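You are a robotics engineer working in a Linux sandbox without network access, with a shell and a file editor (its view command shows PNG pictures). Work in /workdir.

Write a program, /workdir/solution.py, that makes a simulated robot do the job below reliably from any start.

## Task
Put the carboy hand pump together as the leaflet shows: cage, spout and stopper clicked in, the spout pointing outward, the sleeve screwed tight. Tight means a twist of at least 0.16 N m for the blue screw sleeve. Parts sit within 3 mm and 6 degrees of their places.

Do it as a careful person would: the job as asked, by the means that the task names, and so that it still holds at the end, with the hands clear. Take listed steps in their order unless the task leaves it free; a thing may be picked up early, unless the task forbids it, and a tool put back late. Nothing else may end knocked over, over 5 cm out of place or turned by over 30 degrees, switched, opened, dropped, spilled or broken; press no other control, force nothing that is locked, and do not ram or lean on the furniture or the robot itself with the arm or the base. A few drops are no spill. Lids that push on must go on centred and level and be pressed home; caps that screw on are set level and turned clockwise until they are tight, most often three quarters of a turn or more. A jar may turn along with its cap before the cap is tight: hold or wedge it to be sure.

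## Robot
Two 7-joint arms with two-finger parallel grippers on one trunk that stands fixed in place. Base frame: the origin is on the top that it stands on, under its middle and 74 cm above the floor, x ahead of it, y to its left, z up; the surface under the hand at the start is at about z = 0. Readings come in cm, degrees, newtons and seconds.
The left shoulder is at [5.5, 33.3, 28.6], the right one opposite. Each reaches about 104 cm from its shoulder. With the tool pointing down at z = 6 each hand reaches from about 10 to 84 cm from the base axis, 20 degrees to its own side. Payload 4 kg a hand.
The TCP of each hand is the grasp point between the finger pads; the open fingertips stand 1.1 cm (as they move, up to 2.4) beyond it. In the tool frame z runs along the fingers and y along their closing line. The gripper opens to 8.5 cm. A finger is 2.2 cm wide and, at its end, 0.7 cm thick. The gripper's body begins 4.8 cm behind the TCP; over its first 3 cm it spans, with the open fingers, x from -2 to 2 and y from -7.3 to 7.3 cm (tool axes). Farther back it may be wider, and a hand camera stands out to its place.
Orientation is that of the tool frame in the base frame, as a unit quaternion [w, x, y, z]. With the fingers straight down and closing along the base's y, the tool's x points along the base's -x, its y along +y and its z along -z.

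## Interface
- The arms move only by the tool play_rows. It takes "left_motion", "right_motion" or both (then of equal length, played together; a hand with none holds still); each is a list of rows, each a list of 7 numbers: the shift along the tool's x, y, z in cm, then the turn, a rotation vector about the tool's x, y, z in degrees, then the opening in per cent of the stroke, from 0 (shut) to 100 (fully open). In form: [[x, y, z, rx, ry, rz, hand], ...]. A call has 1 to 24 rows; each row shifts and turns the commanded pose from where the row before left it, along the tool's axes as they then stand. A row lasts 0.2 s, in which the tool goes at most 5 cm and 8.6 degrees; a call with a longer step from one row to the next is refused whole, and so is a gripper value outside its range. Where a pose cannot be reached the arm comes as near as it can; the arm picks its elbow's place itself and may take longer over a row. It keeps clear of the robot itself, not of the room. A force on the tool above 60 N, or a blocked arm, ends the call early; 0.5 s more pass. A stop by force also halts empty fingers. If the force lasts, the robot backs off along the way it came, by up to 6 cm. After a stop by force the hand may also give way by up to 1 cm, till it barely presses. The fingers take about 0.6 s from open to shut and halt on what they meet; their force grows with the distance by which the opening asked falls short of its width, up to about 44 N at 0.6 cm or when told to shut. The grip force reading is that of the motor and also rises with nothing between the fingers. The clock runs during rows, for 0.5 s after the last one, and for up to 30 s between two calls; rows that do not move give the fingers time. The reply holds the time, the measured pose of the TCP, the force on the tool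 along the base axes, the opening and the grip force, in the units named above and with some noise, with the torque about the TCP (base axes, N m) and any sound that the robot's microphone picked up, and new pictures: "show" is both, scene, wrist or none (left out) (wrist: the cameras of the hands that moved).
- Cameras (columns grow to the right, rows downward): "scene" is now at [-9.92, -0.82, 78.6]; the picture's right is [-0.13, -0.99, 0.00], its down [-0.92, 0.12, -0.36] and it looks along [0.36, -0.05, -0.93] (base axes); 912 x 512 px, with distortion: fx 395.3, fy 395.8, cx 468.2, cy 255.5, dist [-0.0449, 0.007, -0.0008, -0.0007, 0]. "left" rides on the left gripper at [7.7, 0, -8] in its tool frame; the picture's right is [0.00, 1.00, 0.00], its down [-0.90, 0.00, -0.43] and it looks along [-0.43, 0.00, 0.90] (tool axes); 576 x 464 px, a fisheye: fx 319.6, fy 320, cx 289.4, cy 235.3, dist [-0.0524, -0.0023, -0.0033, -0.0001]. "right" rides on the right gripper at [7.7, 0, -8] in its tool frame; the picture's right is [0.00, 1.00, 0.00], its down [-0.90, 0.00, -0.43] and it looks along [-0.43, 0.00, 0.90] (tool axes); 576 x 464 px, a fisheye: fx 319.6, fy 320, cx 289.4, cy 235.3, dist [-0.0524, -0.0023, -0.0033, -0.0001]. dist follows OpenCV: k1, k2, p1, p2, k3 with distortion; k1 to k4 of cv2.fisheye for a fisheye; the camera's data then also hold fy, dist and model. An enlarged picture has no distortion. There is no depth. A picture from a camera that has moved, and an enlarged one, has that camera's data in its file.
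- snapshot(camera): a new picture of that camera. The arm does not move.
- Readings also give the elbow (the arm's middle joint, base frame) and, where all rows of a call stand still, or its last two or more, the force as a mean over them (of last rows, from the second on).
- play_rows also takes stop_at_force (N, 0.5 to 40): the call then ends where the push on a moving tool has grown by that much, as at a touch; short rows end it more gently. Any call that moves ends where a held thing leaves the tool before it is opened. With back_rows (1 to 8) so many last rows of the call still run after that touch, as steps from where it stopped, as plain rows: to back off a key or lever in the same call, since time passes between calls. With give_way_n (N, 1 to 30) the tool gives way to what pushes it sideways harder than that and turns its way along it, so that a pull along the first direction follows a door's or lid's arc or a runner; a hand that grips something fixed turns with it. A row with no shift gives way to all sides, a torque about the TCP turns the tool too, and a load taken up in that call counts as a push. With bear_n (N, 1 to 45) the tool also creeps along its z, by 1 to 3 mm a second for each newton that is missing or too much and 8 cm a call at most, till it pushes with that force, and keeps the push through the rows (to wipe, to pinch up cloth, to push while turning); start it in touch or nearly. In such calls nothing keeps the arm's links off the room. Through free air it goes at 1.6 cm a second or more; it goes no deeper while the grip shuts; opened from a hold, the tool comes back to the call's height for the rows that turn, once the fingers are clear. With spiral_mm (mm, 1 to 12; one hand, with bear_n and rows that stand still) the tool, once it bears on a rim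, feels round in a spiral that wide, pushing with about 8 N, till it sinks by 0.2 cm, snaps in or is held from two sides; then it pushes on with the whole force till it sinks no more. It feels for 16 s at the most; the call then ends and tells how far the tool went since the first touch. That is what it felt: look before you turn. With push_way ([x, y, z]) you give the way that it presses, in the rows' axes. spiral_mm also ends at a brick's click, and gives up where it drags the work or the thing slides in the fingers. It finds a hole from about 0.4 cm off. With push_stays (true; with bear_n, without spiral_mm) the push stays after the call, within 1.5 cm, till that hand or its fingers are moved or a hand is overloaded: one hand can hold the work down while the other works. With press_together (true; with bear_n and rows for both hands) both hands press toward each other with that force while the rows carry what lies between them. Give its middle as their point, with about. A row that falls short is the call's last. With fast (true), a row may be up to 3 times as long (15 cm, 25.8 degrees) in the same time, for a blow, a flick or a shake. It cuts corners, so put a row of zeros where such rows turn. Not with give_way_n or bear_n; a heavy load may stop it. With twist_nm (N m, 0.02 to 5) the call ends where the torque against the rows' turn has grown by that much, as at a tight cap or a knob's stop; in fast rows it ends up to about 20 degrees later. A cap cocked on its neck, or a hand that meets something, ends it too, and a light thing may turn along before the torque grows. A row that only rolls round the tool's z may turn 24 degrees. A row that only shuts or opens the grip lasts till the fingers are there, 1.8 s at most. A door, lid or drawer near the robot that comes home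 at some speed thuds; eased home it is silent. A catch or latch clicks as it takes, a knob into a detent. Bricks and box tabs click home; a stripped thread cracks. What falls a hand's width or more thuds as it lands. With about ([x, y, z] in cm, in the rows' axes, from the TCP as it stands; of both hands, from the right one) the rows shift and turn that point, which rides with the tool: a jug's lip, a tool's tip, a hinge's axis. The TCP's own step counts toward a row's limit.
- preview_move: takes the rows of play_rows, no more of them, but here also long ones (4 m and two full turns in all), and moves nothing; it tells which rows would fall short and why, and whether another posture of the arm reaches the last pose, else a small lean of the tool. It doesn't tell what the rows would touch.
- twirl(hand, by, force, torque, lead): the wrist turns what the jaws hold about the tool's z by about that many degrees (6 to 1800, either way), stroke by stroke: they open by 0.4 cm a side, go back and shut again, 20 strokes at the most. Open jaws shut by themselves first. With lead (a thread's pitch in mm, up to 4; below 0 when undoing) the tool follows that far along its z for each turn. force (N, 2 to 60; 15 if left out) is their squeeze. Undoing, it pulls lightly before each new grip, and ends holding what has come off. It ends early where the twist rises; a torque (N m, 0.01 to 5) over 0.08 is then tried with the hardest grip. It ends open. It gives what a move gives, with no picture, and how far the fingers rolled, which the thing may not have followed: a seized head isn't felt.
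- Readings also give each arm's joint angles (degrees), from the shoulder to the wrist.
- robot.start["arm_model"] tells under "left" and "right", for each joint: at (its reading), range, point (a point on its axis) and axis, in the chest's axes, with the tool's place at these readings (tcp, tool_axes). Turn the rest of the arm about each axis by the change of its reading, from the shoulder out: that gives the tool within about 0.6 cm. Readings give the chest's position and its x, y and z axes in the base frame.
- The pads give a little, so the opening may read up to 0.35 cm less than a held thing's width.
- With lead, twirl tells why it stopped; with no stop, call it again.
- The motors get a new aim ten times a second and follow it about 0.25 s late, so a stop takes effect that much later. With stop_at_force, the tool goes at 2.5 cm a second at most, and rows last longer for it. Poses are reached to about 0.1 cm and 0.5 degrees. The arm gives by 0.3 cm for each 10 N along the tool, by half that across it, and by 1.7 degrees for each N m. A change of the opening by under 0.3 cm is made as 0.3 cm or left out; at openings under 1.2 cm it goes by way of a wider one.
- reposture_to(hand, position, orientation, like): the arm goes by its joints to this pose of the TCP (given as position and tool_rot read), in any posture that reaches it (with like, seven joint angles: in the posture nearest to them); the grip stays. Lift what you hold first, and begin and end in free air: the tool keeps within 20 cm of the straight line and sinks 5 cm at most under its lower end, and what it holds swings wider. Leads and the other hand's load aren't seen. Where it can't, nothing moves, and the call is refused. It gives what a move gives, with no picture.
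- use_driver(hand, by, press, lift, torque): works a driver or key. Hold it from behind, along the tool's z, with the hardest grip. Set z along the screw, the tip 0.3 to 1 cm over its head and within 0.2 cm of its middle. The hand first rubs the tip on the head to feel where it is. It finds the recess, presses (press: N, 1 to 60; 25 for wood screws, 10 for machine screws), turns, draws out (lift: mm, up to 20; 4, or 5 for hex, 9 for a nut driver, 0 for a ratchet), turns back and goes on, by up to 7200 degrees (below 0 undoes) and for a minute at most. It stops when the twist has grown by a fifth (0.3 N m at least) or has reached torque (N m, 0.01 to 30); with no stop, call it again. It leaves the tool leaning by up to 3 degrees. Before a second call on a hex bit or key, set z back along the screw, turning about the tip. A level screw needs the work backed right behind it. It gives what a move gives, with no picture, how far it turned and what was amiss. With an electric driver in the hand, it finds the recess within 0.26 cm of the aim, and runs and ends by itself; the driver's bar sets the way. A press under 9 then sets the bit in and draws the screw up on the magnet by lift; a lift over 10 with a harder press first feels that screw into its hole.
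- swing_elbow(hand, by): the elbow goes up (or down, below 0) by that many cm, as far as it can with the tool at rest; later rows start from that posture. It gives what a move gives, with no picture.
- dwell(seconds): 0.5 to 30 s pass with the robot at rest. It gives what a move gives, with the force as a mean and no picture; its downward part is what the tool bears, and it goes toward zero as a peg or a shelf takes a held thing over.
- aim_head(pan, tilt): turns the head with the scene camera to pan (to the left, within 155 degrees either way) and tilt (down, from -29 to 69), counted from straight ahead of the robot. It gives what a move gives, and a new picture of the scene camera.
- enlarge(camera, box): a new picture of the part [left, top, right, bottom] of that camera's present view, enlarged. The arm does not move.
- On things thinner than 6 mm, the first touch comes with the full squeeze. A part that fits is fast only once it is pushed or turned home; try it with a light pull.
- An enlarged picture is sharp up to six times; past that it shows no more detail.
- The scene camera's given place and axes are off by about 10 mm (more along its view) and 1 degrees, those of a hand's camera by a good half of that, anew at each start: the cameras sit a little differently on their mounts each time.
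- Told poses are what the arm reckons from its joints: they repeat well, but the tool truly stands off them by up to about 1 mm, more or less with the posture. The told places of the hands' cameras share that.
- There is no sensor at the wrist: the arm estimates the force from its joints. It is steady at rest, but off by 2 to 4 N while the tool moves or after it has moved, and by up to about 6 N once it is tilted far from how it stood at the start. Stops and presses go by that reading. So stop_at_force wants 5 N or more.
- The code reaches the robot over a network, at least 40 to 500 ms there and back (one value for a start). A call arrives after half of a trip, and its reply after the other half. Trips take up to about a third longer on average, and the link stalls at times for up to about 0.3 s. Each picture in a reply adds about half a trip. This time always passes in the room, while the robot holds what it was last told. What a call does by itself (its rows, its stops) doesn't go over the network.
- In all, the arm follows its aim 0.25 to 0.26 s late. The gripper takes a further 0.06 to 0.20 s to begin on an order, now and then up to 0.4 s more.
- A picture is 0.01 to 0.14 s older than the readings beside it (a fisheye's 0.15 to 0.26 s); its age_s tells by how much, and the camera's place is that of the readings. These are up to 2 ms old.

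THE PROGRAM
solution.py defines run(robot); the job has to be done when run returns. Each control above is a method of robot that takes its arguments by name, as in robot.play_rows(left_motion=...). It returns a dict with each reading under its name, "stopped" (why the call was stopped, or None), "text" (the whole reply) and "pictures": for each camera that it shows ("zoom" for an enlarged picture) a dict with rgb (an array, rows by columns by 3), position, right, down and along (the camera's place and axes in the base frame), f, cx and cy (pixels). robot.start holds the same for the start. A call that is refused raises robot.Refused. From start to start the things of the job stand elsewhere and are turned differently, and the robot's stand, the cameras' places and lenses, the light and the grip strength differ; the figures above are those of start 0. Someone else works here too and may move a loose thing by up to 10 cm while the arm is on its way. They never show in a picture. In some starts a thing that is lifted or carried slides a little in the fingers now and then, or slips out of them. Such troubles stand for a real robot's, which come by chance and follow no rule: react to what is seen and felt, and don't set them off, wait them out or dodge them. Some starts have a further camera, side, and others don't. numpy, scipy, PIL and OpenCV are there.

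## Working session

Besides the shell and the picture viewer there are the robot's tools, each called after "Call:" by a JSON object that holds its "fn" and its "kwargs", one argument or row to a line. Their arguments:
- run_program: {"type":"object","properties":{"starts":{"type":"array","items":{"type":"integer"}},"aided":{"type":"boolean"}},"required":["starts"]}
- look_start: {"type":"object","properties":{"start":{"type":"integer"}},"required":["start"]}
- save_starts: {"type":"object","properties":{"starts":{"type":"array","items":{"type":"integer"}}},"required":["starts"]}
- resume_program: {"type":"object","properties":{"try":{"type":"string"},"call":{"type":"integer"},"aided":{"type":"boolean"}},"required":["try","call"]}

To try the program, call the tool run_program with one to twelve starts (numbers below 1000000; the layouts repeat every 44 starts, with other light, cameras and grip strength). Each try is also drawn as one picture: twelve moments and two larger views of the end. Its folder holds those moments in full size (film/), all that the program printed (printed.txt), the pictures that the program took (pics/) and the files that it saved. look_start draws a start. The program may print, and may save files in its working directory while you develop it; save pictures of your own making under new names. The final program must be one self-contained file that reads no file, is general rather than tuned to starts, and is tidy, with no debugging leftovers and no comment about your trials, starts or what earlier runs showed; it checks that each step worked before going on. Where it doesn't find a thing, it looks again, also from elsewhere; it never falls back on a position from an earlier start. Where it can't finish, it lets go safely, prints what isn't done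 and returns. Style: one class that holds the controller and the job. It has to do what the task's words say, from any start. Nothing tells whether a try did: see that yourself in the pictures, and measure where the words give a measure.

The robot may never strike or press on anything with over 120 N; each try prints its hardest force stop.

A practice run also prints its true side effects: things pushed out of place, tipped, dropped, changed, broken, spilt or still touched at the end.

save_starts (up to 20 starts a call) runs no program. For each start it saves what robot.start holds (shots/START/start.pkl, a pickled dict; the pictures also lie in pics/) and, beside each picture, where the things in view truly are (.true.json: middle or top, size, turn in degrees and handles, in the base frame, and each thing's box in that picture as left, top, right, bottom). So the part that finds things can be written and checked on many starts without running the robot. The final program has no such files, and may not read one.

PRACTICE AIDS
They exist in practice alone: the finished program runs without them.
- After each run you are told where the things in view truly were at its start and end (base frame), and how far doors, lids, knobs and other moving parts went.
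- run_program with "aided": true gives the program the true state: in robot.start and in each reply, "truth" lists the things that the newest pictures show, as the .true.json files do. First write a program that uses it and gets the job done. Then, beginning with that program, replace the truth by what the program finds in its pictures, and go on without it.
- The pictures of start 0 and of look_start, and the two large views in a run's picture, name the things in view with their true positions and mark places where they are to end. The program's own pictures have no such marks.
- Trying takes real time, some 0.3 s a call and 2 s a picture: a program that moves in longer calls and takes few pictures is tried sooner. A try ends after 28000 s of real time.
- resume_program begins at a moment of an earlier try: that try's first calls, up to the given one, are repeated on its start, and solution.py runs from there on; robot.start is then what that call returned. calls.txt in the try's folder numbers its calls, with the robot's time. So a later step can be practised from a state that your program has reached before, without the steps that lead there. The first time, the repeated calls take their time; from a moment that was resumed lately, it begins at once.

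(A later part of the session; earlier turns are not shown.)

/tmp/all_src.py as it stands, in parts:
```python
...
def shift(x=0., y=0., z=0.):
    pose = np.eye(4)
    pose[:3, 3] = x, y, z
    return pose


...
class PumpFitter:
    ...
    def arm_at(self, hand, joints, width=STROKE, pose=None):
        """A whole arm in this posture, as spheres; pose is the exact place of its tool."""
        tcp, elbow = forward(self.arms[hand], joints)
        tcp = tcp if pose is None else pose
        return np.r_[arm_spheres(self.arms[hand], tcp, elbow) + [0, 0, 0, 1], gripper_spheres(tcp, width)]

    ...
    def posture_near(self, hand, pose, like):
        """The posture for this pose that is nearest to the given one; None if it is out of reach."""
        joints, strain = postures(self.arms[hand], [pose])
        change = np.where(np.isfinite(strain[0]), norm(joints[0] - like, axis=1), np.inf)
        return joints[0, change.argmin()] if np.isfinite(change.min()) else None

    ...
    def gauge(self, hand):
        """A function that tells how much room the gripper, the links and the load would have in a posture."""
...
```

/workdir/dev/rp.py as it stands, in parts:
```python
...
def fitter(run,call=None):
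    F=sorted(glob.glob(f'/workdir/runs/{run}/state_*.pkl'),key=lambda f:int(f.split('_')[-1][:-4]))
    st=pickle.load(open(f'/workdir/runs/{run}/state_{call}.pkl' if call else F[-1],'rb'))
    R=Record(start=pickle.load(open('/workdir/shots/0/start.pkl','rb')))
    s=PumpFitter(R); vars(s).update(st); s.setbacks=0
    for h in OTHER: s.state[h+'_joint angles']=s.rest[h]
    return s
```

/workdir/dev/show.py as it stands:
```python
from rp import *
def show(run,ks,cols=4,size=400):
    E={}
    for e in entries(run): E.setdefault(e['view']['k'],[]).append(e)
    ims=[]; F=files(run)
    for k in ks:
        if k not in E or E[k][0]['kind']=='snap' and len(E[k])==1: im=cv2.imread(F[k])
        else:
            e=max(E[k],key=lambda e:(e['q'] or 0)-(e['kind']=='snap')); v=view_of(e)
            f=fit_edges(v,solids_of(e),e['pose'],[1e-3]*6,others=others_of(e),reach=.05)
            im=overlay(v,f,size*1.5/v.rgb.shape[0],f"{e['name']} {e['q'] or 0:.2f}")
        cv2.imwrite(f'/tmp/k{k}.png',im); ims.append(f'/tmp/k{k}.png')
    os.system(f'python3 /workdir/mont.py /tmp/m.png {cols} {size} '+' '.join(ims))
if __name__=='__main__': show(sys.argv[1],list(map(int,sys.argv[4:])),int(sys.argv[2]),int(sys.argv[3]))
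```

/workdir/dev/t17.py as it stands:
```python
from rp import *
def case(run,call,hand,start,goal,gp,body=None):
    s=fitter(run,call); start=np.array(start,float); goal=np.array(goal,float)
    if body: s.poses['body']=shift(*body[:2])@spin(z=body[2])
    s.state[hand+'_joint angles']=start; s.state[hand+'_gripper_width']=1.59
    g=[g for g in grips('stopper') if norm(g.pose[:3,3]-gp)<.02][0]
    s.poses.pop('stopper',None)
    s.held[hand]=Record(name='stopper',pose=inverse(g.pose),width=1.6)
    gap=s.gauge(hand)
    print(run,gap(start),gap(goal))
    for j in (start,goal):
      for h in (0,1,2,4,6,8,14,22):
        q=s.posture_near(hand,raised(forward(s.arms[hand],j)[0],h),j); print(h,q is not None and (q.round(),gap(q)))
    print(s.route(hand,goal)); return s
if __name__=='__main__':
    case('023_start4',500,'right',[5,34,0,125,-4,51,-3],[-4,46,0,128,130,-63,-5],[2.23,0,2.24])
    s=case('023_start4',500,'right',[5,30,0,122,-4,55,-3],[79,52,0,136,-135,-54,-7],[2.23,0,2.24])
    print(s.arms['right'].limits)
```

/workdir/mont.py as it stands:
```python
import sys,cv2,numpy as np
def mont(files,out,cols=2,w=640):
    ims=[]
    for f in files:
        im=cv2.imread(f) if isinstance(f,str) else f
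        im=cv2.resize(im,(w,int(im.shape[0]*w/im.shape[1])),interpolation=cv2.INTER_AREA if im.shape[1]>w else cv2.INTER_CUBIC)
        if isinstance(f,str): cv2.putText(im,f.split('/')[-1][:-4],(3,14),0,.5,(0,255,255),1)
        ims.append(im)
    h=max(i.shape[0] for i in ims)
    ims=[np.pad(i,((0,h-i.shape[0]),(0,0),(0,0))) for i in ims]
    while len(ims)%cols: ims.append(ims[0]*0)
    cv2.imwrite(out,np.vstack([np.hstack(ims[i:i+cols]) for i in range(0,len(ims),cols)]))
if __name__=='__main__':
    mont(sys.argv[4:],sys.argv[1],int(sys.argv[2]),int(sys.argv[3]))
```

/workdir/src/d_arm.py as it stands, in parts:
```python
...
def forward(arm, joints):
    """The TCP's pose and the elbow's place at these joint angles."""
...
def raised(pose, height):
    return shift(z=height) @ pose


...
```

```bash
cd /workdir; du -sh runs/027_start0; for s in 0 26 2 14; do echo == $s; grep -B3 -E "route.*None" runs/027_start$s/log.txt | grep -E "route|PLAN|PICK|MOVED|STEP" | sed 's/array//g; s/np.float64//g; s/  */ /g' | cut -c1-170 | head -12; done; grep -h REFUSED runs/027_*/log.txt | cut -c1-300; echo; W=170 ./lg 027_start13 85 108 XXX
```

```text
61M	runs/027_start0
== 0
[461] route right [ 31.26 -31.89 7.06] [ 1 38 0 114 -1 58 -1] 2 0.0s
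[469] route right [11.45 11.76 10.52] [ 127 55 18 97 43 65 -144] None 1.8s
== 26
[463] STEP spout
[463] PLAN spout 59 ('left', 'cost 3.0 pitch 30', ([0.77, 0. , 6.73]), ([ 0., -0., 15.]), 7) 0.6s
[463] route left [27.99 32.86 36. ] [ 0 -13 0 108 0 85 50] None 0.3s
[473] STEP spout
[473] route left [27.99 32.86 36. ] [ 0 -13 0 108 0 85 50] None 0.3s
[479] STEP spout
[479] route left [27.93 18.88 36. ] [ 32 -7 0 103 0 84 148] None 0.2s
[485] STEP spout
[485] route left [27.93 18.88 36. ] [ 32 -7 0 103 0 84 148] None 0.2s
[491] STEP spout
[491] route left [27.93 18.88 36. ] [ 32 -7 0 103 0 84 148] None 0.2s
== 2
[451] route left [ 22.44 -34.43 8.28] [ 64 58 0 62 -35 55 -89] 3 0.5s
[463] route left [21.11 -2.62 12.67] [ 55 24 -36 136 87 36 52] None 0.9s
== 14
[519] route left [ 21.11 -34.01 8.29] [ 70 49 0 82 -37 28 66] 3 0.1s
[531] route left [19.49 -5. 12.57] [ 55 24 -36 135 92 32 -124] None 1.0s
[553] route left [ 24.35 -29.74 8. ] [ 60 59 0 60 -33 65 106] 2 0.1s
[564] route left [19.44 -4.84 12.52] [ 56 24 -36 136 94 33 -126] None 1.2s

[88] see#40 l valve 50 [29.76 21.27 0.41] yaw -0 lean 0 q 0.86 share 0.81 sc 11.2 err [-0.04 -0.03 0.01] tilt 0/0
[88] see#40 l stopper 26 [29.65 21.42 0.36] yaw -0 lean 0 q 0.61 share 0.80 sc 1.8 err [-0.15 44.83 0.16] tilt 0/90
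[89] see#41 r stopper 26 [30.81 -23.7 1.18] yaw -6 lean 90 q 0.79 share 0.71 sc 4.9 err [0.01 -0.22 -0.02] tilt 90/90
[90] STEP valve
[90] PLAN valve 33 ('left', 'cost 0.9 pitch 15', ([-0.14, 0. , 3.85]), None, None) 0.9s
[90] PICK valve left open 2.5 pitch 15 lean 15
[90] route right [28.01 -32.87 36.] [0 -13 0 108 0 85 50] 2 0.0s
[93] route left [29.82 21.08 8.26] [27 28 0 124 1 43 2] 2 0.0s
[97] unseen#43 valve
[99] see#45 l valve 50 [24.5 15.57 1.58] yaw -137 lean 109 q 0.72 share 0.62 sc 9.4 err [-0.11 0.01 -0.04] tilt 109/111
[99] PRINT valve: the valve has moved
[99] SETBACK
[105] STEP valve
[105] route left [26.5 15.28 11.19] [38 24 0 121 -3 49 -6] 2 0.0s
[107] see#46 l valve 1 [24.56 15.59 1.61] yaw -138 lean 109 q 0.83 share 0.85 sc 9.3 err [-0.04 0.02 -0.02] tilt 109/111
[107] see#46 l valve 50 [24.58 15.57 1.64] yaw -138 lean 109 q 0.83 share 0.80 sc 9.3 err [-0.02 0.01 0.01] tilt 109/111
[107] unseen#46 valve
[107] PLAN valve 0 None 0.0s
[107] PRINT valve: there is no way to take the valve
[107] SETBACK
```

```bash
cd /workdir; W=170 ./lg 027_start8 470 530 "route"; ls runs/027_start{26,0,2,14}/state*
```

```text
[471] see#112 r body 1 [26.14 -9.48 0.] yaw 85 lean 0 q 0.80 share 0.73 sc 45.9 err [0.18 -0.07 0. 0.16]
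[472] SEAT#113 stopper [0. -0. 0. 0. -0. -0.] q 0.00 share 0.12 ('true', ([-4.9 , -0.06, 5.9]), 0, 'yaw', -147.0, 'bodytilt', 0)
[480] leaflet (([45. , -10.5]), -3) trays [(([30. , 10.5]), 0), (([30.5, -37.]), 176)] [([54.8, -10.8], -92.0), ([30.3, 10.5], -90.0), ([30.4, -36.9], -93.0)]
[485] leaflet (([45. , -10.5]), -3) trays [(([30. , 10.5]), 0), (([30.5, -37.]), 176)] [([54.8, -10.8], -92.0), ([30.3, 10.5], -90.0), ([30.4, -36.9], -93.0)]
[492] leaflet (([45., -11.]), -3) trays [(([30. , 10.5]), 0), (([30.5, -37.]), 176)] [([54.8, -10.8], -92.0), ([30.3, 10.5], -90.0), ([30.4, -36.9], -93.0)]
[499] leaflet (([45., -11.]), -3) trays [(([30. , 10.5]), 0), (([30.5, -37.]), 176)] [([54.8, -10.8], -92.0), ([30.3, 10.5], -90.0), ([30.4, -36.9], -93.0)]
[506] leaflet (([45., -11.]), -3) trays [(([30. , 10.5]), 0), (([30.5, -37.]), 176)] [([54.8, -10.8], -92.0), ([30.3, 10.5], -90.0), ([30.4, -36.9], -93.0)]
[513] leaflet (([45., -11.]), -3) trays [(([30. , 10.5]), 0), (([30.5, -37.]), 176)] [([54.8, -10.8], -92.0), ([30.3, 10.5], -90.0), ([30.4, -36.9], -93.0)]
[514] see#121 r stopper 26 [27.18 -16.04 -0.] yaw -0 lean 0 q 0.97 share 0.48 sc 1.1 err [1.58 -1.74 -4.9] tilt 0/0
[514] PRINT stopper: the stopper is not in its seat
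[514] SETBACK
[516] STEP stopper
[521] unseen#122 stopper
[522] PRINT stopper: the stopper is not where it was
[522] SETBACK
[528] STEP stopper
runs/027_start0/state_116.pkl
runs/027_start0/state_154.pkl
runs/027_start0/state_186.pkl
runs/027_start0/state_214.pkl
runs/027_start0/state_356.pkl
runs/027_start0/state_418.pkl
runs/027_start0/state_482.pkl
runs/027_start0/state_89.pkl
runs/027_start14/state_117.pkl
runs/027_start14/state_166.pkl
runs/027_start14/state_198.pkl
runs/027_start14/state_224.pkl
runs/027_start14/state_252.pkl
runs/027_start14/state_386.pkl
runs/027_start14/state_451.pkl
runs/027_start14/state_494.pkl
runs/027_start14/state_542.pkl
runs/027_start14/state_575.pkl
runs/027_start14/state_89.pkl
runs/027_start2/state_116.pkl
runs/027_start2/state_142.pkl
runs/027_start2/state_184.pkl
runs/027_start2/state_208.pkl
runs/027_start2/state_232.pkl
runs/027_start2/state_365.pkl
runs/027_start2/state_425.pkl
runs/027_start2/state_475.pkl
runs/027_start26/state_114.pkl
runs/027_start26/state_170.pkl
runs/027_start26/state_202.pkl
runs/027_start26/state_232.pkl
runs/027_start26/state_295.pkl
runs/027_start26/state_324.pkl
runs/027_start26/state_463.pkl
runs/027_start26/state_473.pkl
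runs/027_start26/state_479.pkl
runs/027_start26/state_485.pkl
runs/027_start26/state_491.pkl
runs/027_start26/state_87.pkl
```

```bash
cd /workdir; W=170 ./lg 027_start8 445 470 "XX"; W=170 ./lg 027_start26 425 500 "XX"; cd dev; python3 show.py 027_start8 4 400 112 113 121 122; cp /tmp/m.png /tmp/a.png; python3 show.py 027_start13 4 400 43 44 45 46; python3 -c "
import cv2,numpy as np
a=cv2.imread('/tmp/a.png');b=cv2.imread('/tmp/m.png');cv2.imwrite('/tmp/m.png',np.vstack([a,b]))"
```

```text
[447] held#107 stopper w 1.56 (([-0.04, 0. , 0.02, 0.02, -0.13, 0.03]), 'q 0.88', 'err [0.05 -0.02 -0.09] tilt 90/90')
[447] route right [26.84 -15.88 11.55] [-31 55 -38 118 -18 56 142] 2 0.1s
[451] see#108 r body 1 [26.18 -9.49 0.03] yaw 85 lean 0 q 0.74 share 0.62 sc 45.7 err [0.11 -0.07 0.03 0.14]
[452] route left [27.48 -0.53 15.82] [73 20 44 132 -70 43 -60] 2 0.1s
[456] see#109 l body 1 [26.05 -9.43 0.02] yaw 85 lean 0 q 0.75 share 0.79 sc 54.6 err [-0.02 -0.02 0.02 0.23]
[461] see#110 r body 1 [26.15 -9.48 0.] yaw 85 lean 0 q 0.68 share 0.60 sc 35.9 err [0.09 -0.07 0. 0.25]
[461] see#110 r body 24 [26.17 -9.44 0.] yaw -105 lean 0 q 0.62 share 0.60 sc 30.9 err [0.1 -0.03 0. 170.2]
[463] held#111 stopper w 1.56 (([0.01, 0. , 0.01, 0.02, -0.11, 0.03]), 'q 0.89', 'err [0.08 0.04 -0.13] tilt 0/0')
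[465] glide right STOP off [-0.09 0.04 0.6] F [-1.2 0.1 3.8] w 1.56
[425] see#132 l body 1 [31.32 -0.29 0.02] yaw 165 lean 0 q 0.79 share 0.87 sc 52.8 err [0.02 0.02 0.02 0.24]
[431] glide left off [0.01 -0.04 0.03] F [1. 1.3 -1.3] w 5.92
[434] see#133 l body 1 [31.35 -0.39 0.03] yaw 76 lean 0 q 0.74 share 0.89 sc 48.7 err [0.05 0.02 0.03 -0.76]
[434] see#133 l body 24 [31.35 -0.39 0.02] yaw 76 lean 0 q 0.74 share 0.88 sc 48.5 err [0.05 0.02 0.02 -0.76]
[434] MOVED [0.03 -0.05 0.02 0.04 0.05 1.04]
[434] PLAN sleeve 2 ('right', 'cost 1.1 pitch 0', ([-0. , 0. , 4.67]), None, 3) 0.2s
[435] route left [27.47 -9.83 10.11] [80 61 0 63 26 94 32] 3 0.5s
[440] see#134 l body 1 [31.45 -0.27 0.04] yaw 77 lean 0 q 0.79 share 0.72 sc 46.9 err [0.14 0.14 0.04 -0.47]
[444] route right [31.26 -0.31 16.79] [52 23 0 105 0 52 39] 2 0.0s
[448] see#135 r body 1 [31.77 -0.22 0.06] yaw 72 lean 0 q 0.80 share 0.75 sc 61.7 err [0. 0.28 0.06 0.19]
[458] WIND True [(3, -1.9, 0.22, 0.39), (8, -1.6, 0.24, 0.33), (8, -1.3, 0.33, 0.28), (8, 0.5, 0.66, 0.07), (3, 2.5, 0.71, 0.24)]
[459] glide right off [-0.25 0.18 -0.05] F [0.7 -0.1 -1.3] w 7.6
[461] glide left off [0.28 0.71 -0.83] F [2.1 -3.8 -0.2] w 2.6
[462] see#136 r body 1 [32.09 -0.42 0.07] yaw 68 lean 0 q 0.83 share 0.77 sc 63.2 err [0.05 0.16 0.07 0.13]
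[463] SEAT#137 sleeve [0.05 -0.01 0.05 -0.24 -0.34 0.] q 0.77 share 0.82 ('true', ([0.01, -0.06, 8.7]), 0, 'yaw', -67.0, 'bodytilt', 0)
[463] STEP spout
[463] PLAN spout 59 ('left', 'cost 3.0 pitch 30', ([0.77, 0. , 6.73]), ([0., -0., 15.]), 7) 0.6s
[463] route left [27.99 32.86 36.] [0 -13 0 108 0 85 50] None 0.3s
[463] PRINT spout: no free way for the left arm
[463] SETBACK
[466] glide left off [1. 1.86 -2.13] F [2. -3.8 -0.2] w 3.6
[467] glide left off [0. 0.04 -7.52] F [2. -2.9 -0.1] w 3.6
[473] STEP spout
[473] route left [27.99 32.86 36.] [0 -13 0 108 0 85 50] None 0.3s
[473] PRINT spout: no free way for the left arm
[473] SETBACK
[476] glide left off [0.98 1.74 -2.] F [1.3 -2.3 -0.6] w 5.0
[477] glide left off [0.02 0.01 -7.21] F [1. -2.2 -0.9] w 5.0
[479] STEP spout
[479] route left [27.93 18.88 36.] [32 -7 0 103 0 84 148] None 0.2s
[479] PRINT spout: no free way for the left arm
[479] SETBACK
[482] glide left off [1. 1.86 -2.13] F [1. -2.4 -0.9] w 6.0
[483] glide left off [0. 0. -7.22] F [1. -2.1 -0.9] w 6.0
[485] STEP spout
[485] route left [27.93 18.88 36.] [32 -7 0 103 0 84 148] None 0.2s
[485] PRINT spout: no free way for the left arm
[485] SETBACK
[488] glide left off [1. 1.86 -2.13] F [0.9 -2.2 -0.9] w 7.0
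[489] glide left off [0. 0. -7.22] F [0.9 -2.3 -0.9] w 7.0
[491] STEP spout
[491] route left [27.93 18.88 36.] [32 -7 0 103 0 84 148] None 0.2s
[491] PRINT spout: no free way for the left arm
[491] SETBACK
[494] glide left off [1. 1.86 -2.13] F [0.9 -2.3 -0.9] w 8.0
[495] glide left off [0. 0. -7.22] F [1. -2.2 -0.7] w 8.0
[497] route right [28. -32.87 36.] [0 -13 0 108 0 85 50] 2 0.0s
[500] route left [27.99 32.86 36.] [0 -13 0 108 0 85 50] 3 0.2s
```

View /tmp/m.png

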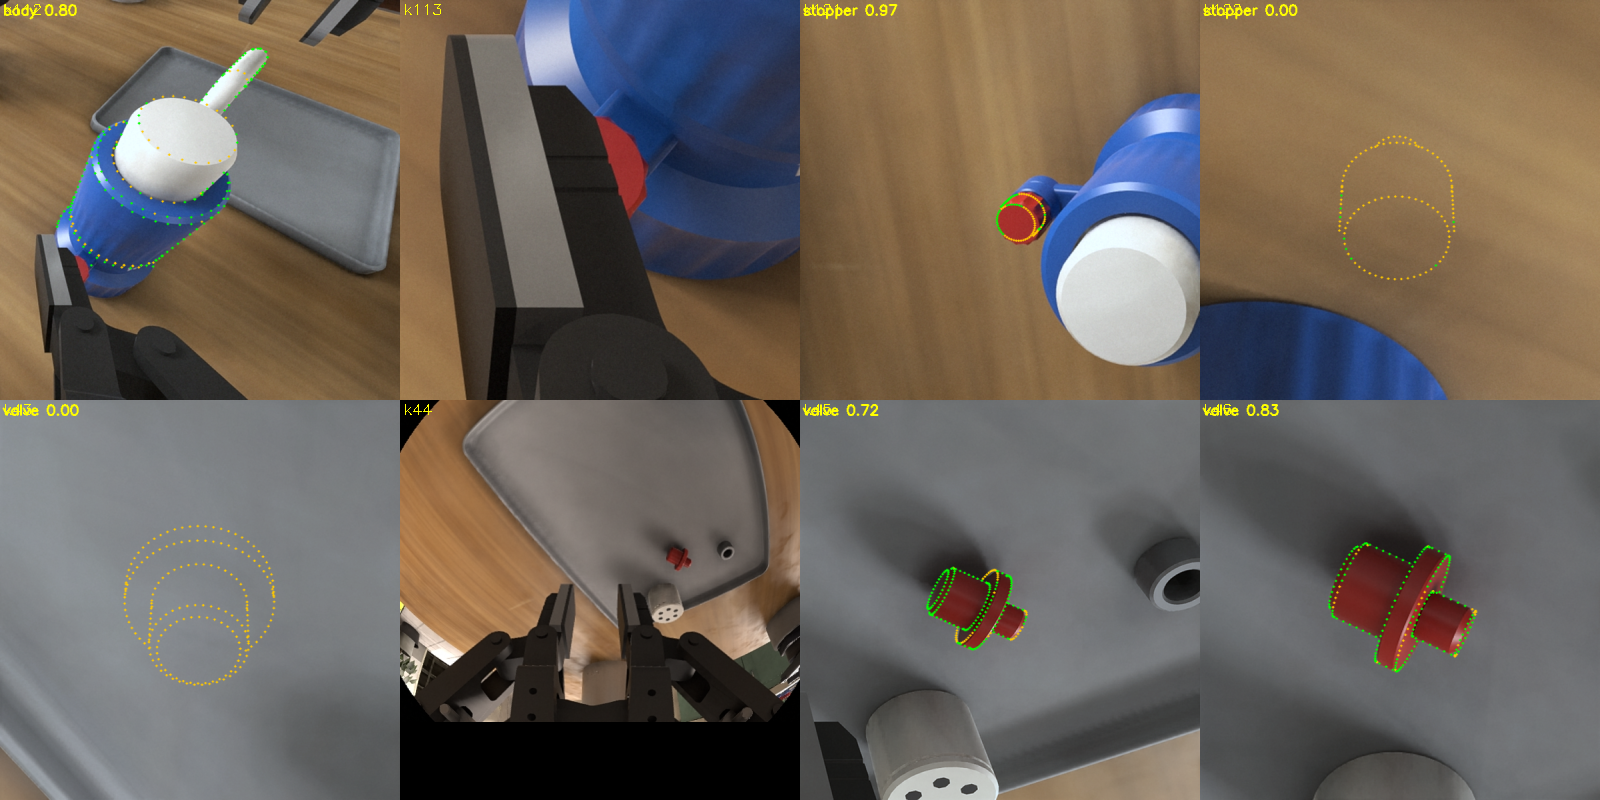

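```bash
cd /workdir/dev; grep -h -E "PLAN stopper" ../runs/027_start{0,2,14}/log.txt | sed 's/array//g; s/  */ /g' | cut -c1-140; cat > t19.py <<'EOF'
from t17 import *
case('027_start0',482,'right',[1,38,0,114,-1,58,-1],[127,55,18,97,43,65,-144],[2.23,0,2.24])
case('027_start2',475,'left',[64,58,0,62,-35,55,-89],[55,24,-36,136,87,36,52],[.14,0,3.74])
EOF
python3 t19.py
```

```text
[424] PLAN stopper 0 None 0.0s
[441] PLAN stopper 28 ('right', 'cost 8.0 pitch 60', ([2.23, 0. , 2.24]), ([ 0., 4., 120.]), 5) 99.6s
[457] PLAN stopper 28 ('right', 'cost 5.0 pitch 60', ([2.23, 0. , 2.24]), None, 5) 1.1s
[486] PLAN stopper 73 ('right', 'cost 3.8 pitch 15', ([0.52, 0. , 3.64]), ([ 0., 0., 45.]), 5) 24.0s
[502] PLAN stopper 73 ('right', 'cost 2.5 pitch 15', ([0.52, 0. , 3.64]), None, 5) 1.9s
[432] PLAN stopper 46 ('left', 'cost 5.3 pitch 30', ([-0.77, 0. , 3.63]), ([ 0., 0., 60.]), 5) 18.3s
[447] PLAN stopper 46 ('left', 'cost 4.1 pitch 30', ([-0.77, 0. , 3.63]), None, 5) 1.3s
[483] PLAN stopper 78 ('left', 'cost 1.7 pitch 15', ([0.14, 0. , 3.74]), None, 5) 1.6s
[502] PLAN stopper 47 ('left', 'cost 5.1 pitch 30', ([0.77, 0. , 3.63]), ([ 0., 0., 60.]), 5) 15.8s
[516] PLAN stopper 47 ('left', 'cost 3.8 pitch 30', ([0.77, 0. , 3.63]), None, 5) 1.5s
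[550] PLAN stopper 68 ('left', 'cost 2.8 pitch 30', ([0.77, 0. , 3.63]), None, 5) 2.3s
[595] PLAN stopper 66 ('right', 'cost 2.8 pitch 15', ([-0.14, 0. , 3.74]), None, 1) 1.9s
027_start0 [3.   5.33 3.79] [0.39 3.04 1.45]
0 (array([  1.,  38.,  -0., 114.,  -1.,  58.,  -1.]), array([3.  , 5.33, 3.8 ]))
1 (array([  1.,  37.,   0., 114.,  -1.,  60.,  -1.]), array([3.  , 5.33, 4.8 ]))
2 (array([  1.,  35.,   0., 113.,  -1.,  61.,  -1.]), array([3.  , 5.33, 5.8 ]))
4 (array([  1.,  33.,  -0., 113.,  -1.,  64.,  -1.]), array([3.  , 5.33, 7.26]))
6 (array([  1.,  31.,  -0., 112.,  -1.,  68.,  -1.]), array([3.  , 5.33, 8.36]))
8 (array([  1.,  28.,  -0., 110.,  -1.,  71.,  -1.]), array([3.  , 5.33, 9.74]))
14 (array([  1.,  22.,   0., 106.,  -1.,  82.,  -2.]), array([ 3.  ,  5.33, 14.74]))
22 (array([ 1., 17., -0., 98., -1., 96., -2.]), array([ 3.  ,  5.33, 25.8 ]))
0 (array([ 127.,   56.,   18.,   97.,   43.,   65., -144.]), array([0.37, 3.25, 1.55]))
1 (array([ 127.,   54.,   19.,   97.,   42.,   66., -143.]), array([0.46, 3.24, 1.63]))
2 (array([ 128.,   53.,   19.,   97.,   42.,   66., -142.]), array([0.34, 3.3 , 1.64]))
4 (array([ 128.,   51.,   19.,   97.,   42.,   68., -140.]), array([0.47, 3.27, 1.95]))
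6 (array([ 128.,   49.,   20.,   96.,   42.,   69., -138.]), array([0.42, 3.31, 2.82]))
8 (array([ 129.,   47.,   21.,   96.,   42.,   71., -136.]), array([0.38, 3.37, 3.78]))
14 (array([ 130.,   41.,   23.,   94.,   41.,   76., -130.]), array([0.41, 2.84, 8.4 ]))
22 (array([ 132.,   34.,   25.,   89.,   42.,   84., -121.]), array([ 0.54,  2.17, 11.8 ]))
None
027_start2 [3.   1.04 3.77] [0.6  0.7  0.28]
0 (array([ 64.,  58.,  -0.,  62., -35.,  55., -89.]), array([3.  , 1.02, 3.83]))
1 (array([ 64.,  57.,   0.,  62., -35.,  56., -90.]), array([3.  , 0.14, 4.8 ]))
2 (array([ 64.,  57.,  -0.,  61., -34.,  57., -91.]), array([ 3.  , -0.72,  5.78]))
4 (array([ 64.,  55.,  -0.,  60., -33.,  59., -92.]), array([ 3.  , -2.32,  7.75]))
6 (array([ 64.,  54.,   0.,  59., -33.,  61., -94.]), array([ 1.6, -3.9,  9. ]))
8 (array([ 64.,  53.,   0.,  58., -32.,  63., -95.]), array([-0.39, -5.84,  8.95]))
14 (array([  64.,   50.,    0.,   52.,  -30.,   70., -100.]), array([-3.07, -5.65,  8.96]))
22 (array([  64.,   48.,    0.,   40.,  -28.,   82., -107.]), array([-3.88, -5.65,  6.68]))
0 (array([ 54.,  23., -38., 137.,  86.,  36.,  52.]), array([0.78, 0.94, 1.02]))
1 (array([ 52.,  22., -40., 136.,  83.,  37.,  56.]), array([0.87, 0.9 , 1.08]))
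2 (array([ 49.,  20., -43., 135.,  79.,  37.,  60.]), array([0.75, 0.88, 1.58]))
4 (array([ 44.,  17., -49., 134.,  72.,  38.,  68.]), array([0.86, 0.9 , 2.49]))
6 (array([ 37.,  15., -56., 132.,  66.,  40.,  75.]), array([0.76, 0.94, 3.71]))
8 (array([ 28.,  14., -65., 130.,  60.,  42.,  81.]), array([0.68, 0.83, 5.3 ]))
14 (array([ 83.,   0.,   0., 123.,  34.,  41., 111.]), array([ 0.49,  0.56, 10.05]))
22 (array([ 83.,  -5.,  -0., 112.,  26.,  55., 122.]), array([ 0.61,  0.58, 31.17]))
None
```

```bash
cd /workdir/dev; cat > t20.py <<'EOF'
from rp import *
s=fitter('027_start26',463)
L=np.array([80,61,0,63,26,94,32.]);R=np.array([52,23,0,105,0,52,39.])
for d in (0,1.1,6):
  T=forward(s.arms['left'],L)[0]@shift(z=d); l=s.posture_near('left',T,L)
  for h in (0,-6):
    r=s.posture_near('right',raised(forward(s.arms['right'],R)[0],h),R)
    A=s.arm_at('left',l,2.6);B=s.arm_at('right',r,7.6)
    D=cdist(A[:,:3],B[:,:3])-A[:,3:]-B[:,3]; i,j=np.unravel_index(D.argmin(),D.shape)
    s.state['left_joint angles']=l; s.state['right_joint angles']=r
    print(d,h,D.min().round(2),A[i],B[j],s.gauge('left')(l),s.gauge('right')(r),forward(s.arms['left'],l)[1],forward(s.arms['right'],r)[1])
EOF
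python3 t20.py; python3 ../mont.py /tmp/m.png 5 380 $(for i in $(seq 0 27); do echo ../shots/$i/pics/000_scene.png; done)
```

```text
0 0 -1.19 [ 15.6  -21.9   36.22   6.  ] [ 10.19 -27.94  44.11   6.5 ] [ 3.   -0.69  3.  ] [ 2.79 -0.69  3.  ] [12.83 -3.16 49.01] [ 16.49 -20.35  67.35]
0 -6 -2.8 [ 15.6  -21.9   36.22   6.  ] [ 11.14 -26.72  43.36   6.5 ] [ 2.88 -2.3   3.  ] [ 0.23 -2.3   3.  ] [12.83 -3.16 49.01] [ 18.86 -17.3   65.47]
1.1 0 -0.36 [ 15.94 -21.38  35.67   6.  ] [ 10.19 -27.94  44.11   6.5 ] [3.   0.14 3.  ] [2.79 0.14 3.  ] [13.11 -3.07 49.07] [ 16.49 -20.35  67.35]
1.1 -6 -1.98 [ 15.94 -21.38  35.67   6.  ] [ 11.14 -26.72  43.36   6.5 ] [ 2.09 -1.48  3.  ] [ 0.23 -1.48  3.  ] [13.11 -3.07 49.07] [ 18.86 -17.3   65.47]
6 0 1.26 [14.42 -2.87 48.94  6.5 ] [27.15 -5.82 53.27  6.  ] [2.33 1.76 3.  ] [2.79 1.76 3.  ] [14.42 -2.87 48.94] [ 16.49 -20.35  67.35]
6 -6 0.34 [14.42 -2.87 48.94  6.5 ] [25.56 -8.07 52.67  6.  ] [1.3  0.84 3.  ] [0.23 0.84 3.  ] [14.42 -2.87 48.94] [ 18.86 -17.3   65.47]
```

View /tmp/m.png

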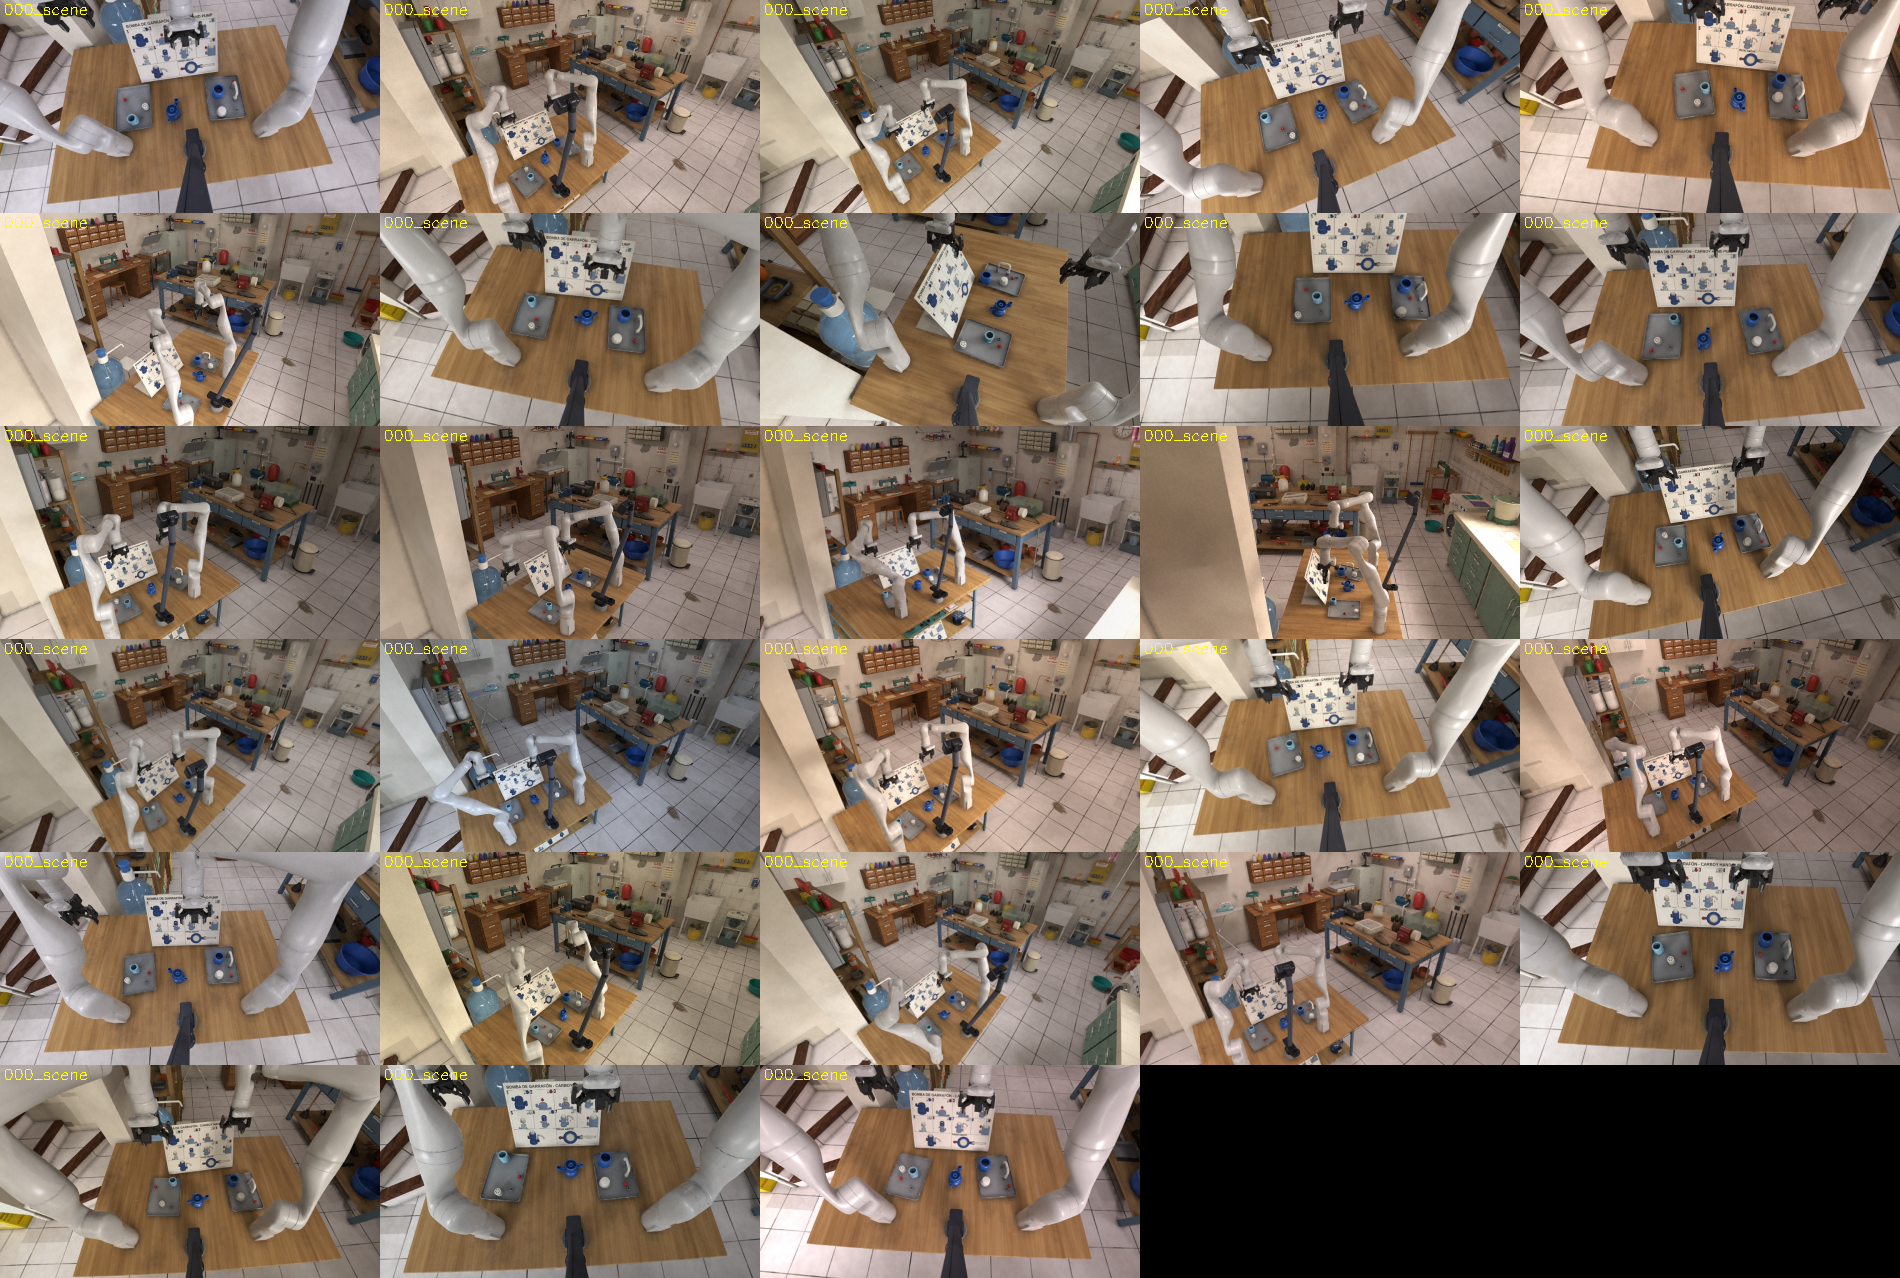

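```bash
cd /workdir && wc -l src/*.py && cat src/a_head.py src/b_parts.py
```

```text
   90 src/a_head.py
   58 src/b_parts.py
  345 src/c_geom.py
  169 src/d_arm.py
  540 src/e_class.py
  567 src/f_job.py
 1769 total
"""Puts the carboy hand pump together with two arms and their hand cameras.

Lengths are in cm, angles in degrees, forces in N. Poses are 4 x 4 matrices in the base frame.
A part's frame lies on its axis at its lower end; the body's x points to the spout's socket.
"""
from functools import cache
from itertools import product
from types import SimpleNamespace as Record

import cv2
import numpy as np
from scipy.optimize import least_squares
from scipy.spatial.distance import cdist
from scipy.spatial.transform import Rotation

norm, inverse = np.linalg.norm, np.linalg.inv


def spin(x=0., y=0., z=0.):
    """Pose that turns by this rotation vector."""
    pose = np.eye(4)
    pose[:3, :3] = Rotation.from_rotvec([x, y, z], degrees=True).as_matrix()
    return pose


def shift(x=0., y=0., z=0.):
    pose = np.eye(4)
    pose[:3, 3] = x, y, z
    return pose


def carry(pose, points):
    return np.asarray(points) @ pose[:3, :3].T + pose[:3, 3]


def nudge(pose, step):
    """The pose shifted by step[:3] and turned about its own origin by step[3:], in the outer axes."""
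    place = pose[:3, 3]
    return shift(*(place + step[:3])) @ spin(*step[3:]) @ shift(*-place) @ pose


def difference(pose, other):
    """The step that nudges pose onto other."""
    turn = Rotation.from_matrix(other[:3, :3] @ pose[:3, :3].T).as_rotvec(degrees=True)
    return np.r_[other[:3, 3] - pose[:3, 3], turn]


def tool(heading, pitch=0.):
    """Fingers down, the camera looking toward heading; a pitch swings the fingertips that way."""
    return spin(z=heading) @ spin(y=180 - pitch)


def yaw_of(pose):
    return np.degrees(np.arctan2(pose[1, 0], pose[0, 0]))


def lean_of(pose):
    return np.degrees(np.arccos(np.clip(pose[2, 2], -1, 1)))


def standing(pose):
    """The pose set upright on the table."""
    return shift(*pose[:2, 3]) @ spin(z=yaw_of(pose))


def wrap(angle):
    return (angle + 180) % 360 - 180


def ramp(value, low, high):
    return np.clip((value - low) / (high - low), 0, 1)


def lathe(outline, bores=(), rims=None, pose=np.eye(4), bend=False):
    """A solid of revolution: outline is (radius, z) upward, bores are (radius, from z, to z), rims show as edges."""
    return Record(outline=np.array(outline, float), bores=bores, rims=outline if rims is None else rims, pose=pose,
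                  bend=bend)


def tube(radius, line):
    """A bent tube along a line of (x, z) points."""
    return [lathe([(radius, 0), (radius, np.hypot(x1 - x0, z1 - z0))], rims=(), bend=(x1, z1) != line[-1],
                  pose=shift(x0, 0, z0) @ spin(y=np.degrees(np.arctan2(x1 - x0, z1 - z0))))
            for (x0, z0), (x1, z1) in zip(line, line[1:])]


def placed(pose, solids):
    return [Record(**{**vars(solid), 'pose': pose @ solid.pose}) for solid in solids]


SPOUT_SOCKET, VENT_SOCKET = 5.44, -4.87
SHAPES = {
    'body': [lathe([(3.42, 0), (3.42, 2.75), (2.68, 3.3), (2.68, 5.25), (3.02, 5.65), (3.02, 6.0), (2.62, 6.0),
                    (2.62, 7.3)], [(2.33, 6.0, 7.3)],
                   [(3.42, 0), (3.42, 2.75), (3.02, 5.65), (3.02, 6.0), (2.61, 7.3), (2.33, 7.22)]),
             lathe([(1.07, 6.0), (1.07, 6.8)], [(.4, 6.0, 6.8)], [(1.07, 6.8), (.4, 6.7)]),
             lathe([(1.05, 3.45), (1.05, 6.2)], [(.62, 4.4, 6.2)], [(1.05, 3.45), (1.04, 6.2), (.62, 6.1)],
                   shift(SPOUT_SOCKET)),
             lathe([(.8, 3.75), (.8, 5.6)], [(.4, 4.7, 5.6)], [(.8, 3.75), (.79, 5.6), (.4, 5.5)], shift(VENT_SOCKET)),
             *tube(.5, [(2.6, 4.7), (4.5, 4.7)]), *tube(.48, [(-2.6, 4.1), (-4.2, 4.1)])],
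    'valve': [lathe([(.37, 0), (.37, .7), (.94, .7), (.94, 1.03), (.6, 1.03), (.6, 1.9), (.5, 2.0)])],
    'cage': [lathe([(1.5, 0), (1.5, 2.6)], [(1.08, 0, 2.3)], [(1.5, 0), (1.5, 2.5), (1.4, 2.6), (1.08, 0)])],
    'bellows': [lathe([(2.2, 0), (2.26, .06), (2.26, 4.36), (2.2, 4.6)], [(1.49, 0, 4.6), (1.72, 4.33, 4.6)],
                      [(2.26, .06), (2.2, 4.6), (1.72, 4.6), (1.49, 4.3)])],
    'top': [lathe([(1.35, 0), (1.49, .2), (1.49, .8), (2.36, .8), (2.46, .9), (2.46, 1.18), (2.06, 1.18), (2.06, 3.25),
                   (1.8, 3.7)], rims=[(1.35, 0), (2.46, .92), (2.44, 1.18), (2.06, 1.18), (1.79, 3.7)])],
    'sleeve': [lathe([(3.0, 0), (3.0, 5.08), (2.8, 5.3)], [(2.7, 0, 4.9), (2.11, 4.9, 5.3)],
                     [(3.0, 0), (3.0, 5.08), (2.8, 5.3), (2.7, 0), (2.11, 5.3)])],
    'spout': [lathe([(.61, 0), (.61, 1.8), (.9, 1.8), (.9, 2.4), (.6, 2.4)]),
              *tube(.6, [(0, 2.4), (0, 5.9), (.2, 6.7), (.75, 7.28), (1.55, 7.5), (5.25, 7.14), (5.95, 6.85),
                         (6.38, 6.25), (6.68, 4.6)])],
    'stopper': [lathe([(.37, 0), (.37, .8), (.8, .8), (.8, 1.92), (.73, 2.0)], rims=[(.37, 0), (.8, .8), (.73, 1.98)])],
}
STOPPER_RING = shift(-6.06, 0, .1)
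SPOUT_STAND = [lathe([(1, -.1), (1, 1.75)]), lathe([(.77, -.2), (.77, .8)], pose=STOPPER_RING),
               *(lathe([(.68, -.1), (.68, 4.5)], pose=shift(6.65, y)) for y in (-.45, .45))]


def part(colour, tilts, width=0., heights=(), seat=(0, 0), entry=0., slack=.3, clicks=False):
    """How a part looks and rests, where it is gripped, its seat (x, z) on the body and how far it goes in."""
    return Record(colour=colour, rests=[spin(*tilt) if np.ndim(tilt) else spin(y=tilt) for tilt in tilts],
                  width=width, heights=heights, seat=shift(seat[0], 0, seat[1]), entry=entry, slack=slack, clicks=clicks)


PARTS = {
    'body': part('blue', [0]),
    'valve': part('red', [0, 180, 51, 109], 1.2, (1.15, 1.4), (0, 6.1), .7),
    'cage': part('white', [0, 180, 90], 3.0, (1.55, 1.8), (0, 6.0), 2.1, .4, True),
    'bellows': part('pale', [0, 90], 4.5, (2.3, 2.9), (0, 6.0), 2.6),
    'top': part('white', [0, 180, 100, 40], 4.1, (1.7, 2.2), (0, 9.82), .8),
    'sleeve': part('blue', [0, 180, 90], 6.0, (2.6, 3.2), (0, 6.97), 6.6),
    'spout': part('white', [0, (90, 0), (-90, 0)], 1.2, (4.4, 3.6, 2.8), (SPOUT_SOCKET, 4.4), 1.8, 1., True),
    'stopper': part('red', [0, 180, 90], 1.6, (1.05, 1.3), (VENT_SOCKET, 4.8), .8, .45, True),
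}
ORDER = list(PARTS)[1:]
OTHER = {'left': 'right', 'right': 'left'}
STROKE = 8.5
CAMERA = 7.7, 0, -8
TRAY_FLOOR = .4
TRAY = 12, 9
LEAFLET_SLOPE = .51
SLEEVE_HOME = 6.0
THREAD_PITCH = .3
TIGHTENING_STROKE = 32
TIGHT_PUSH = 4.5
PRESS_POINTS = {'cage': (0, 0, 2.6), 'spout': (1.2, 0, 8.1), 'stopper': (0, 0, 2)}
```

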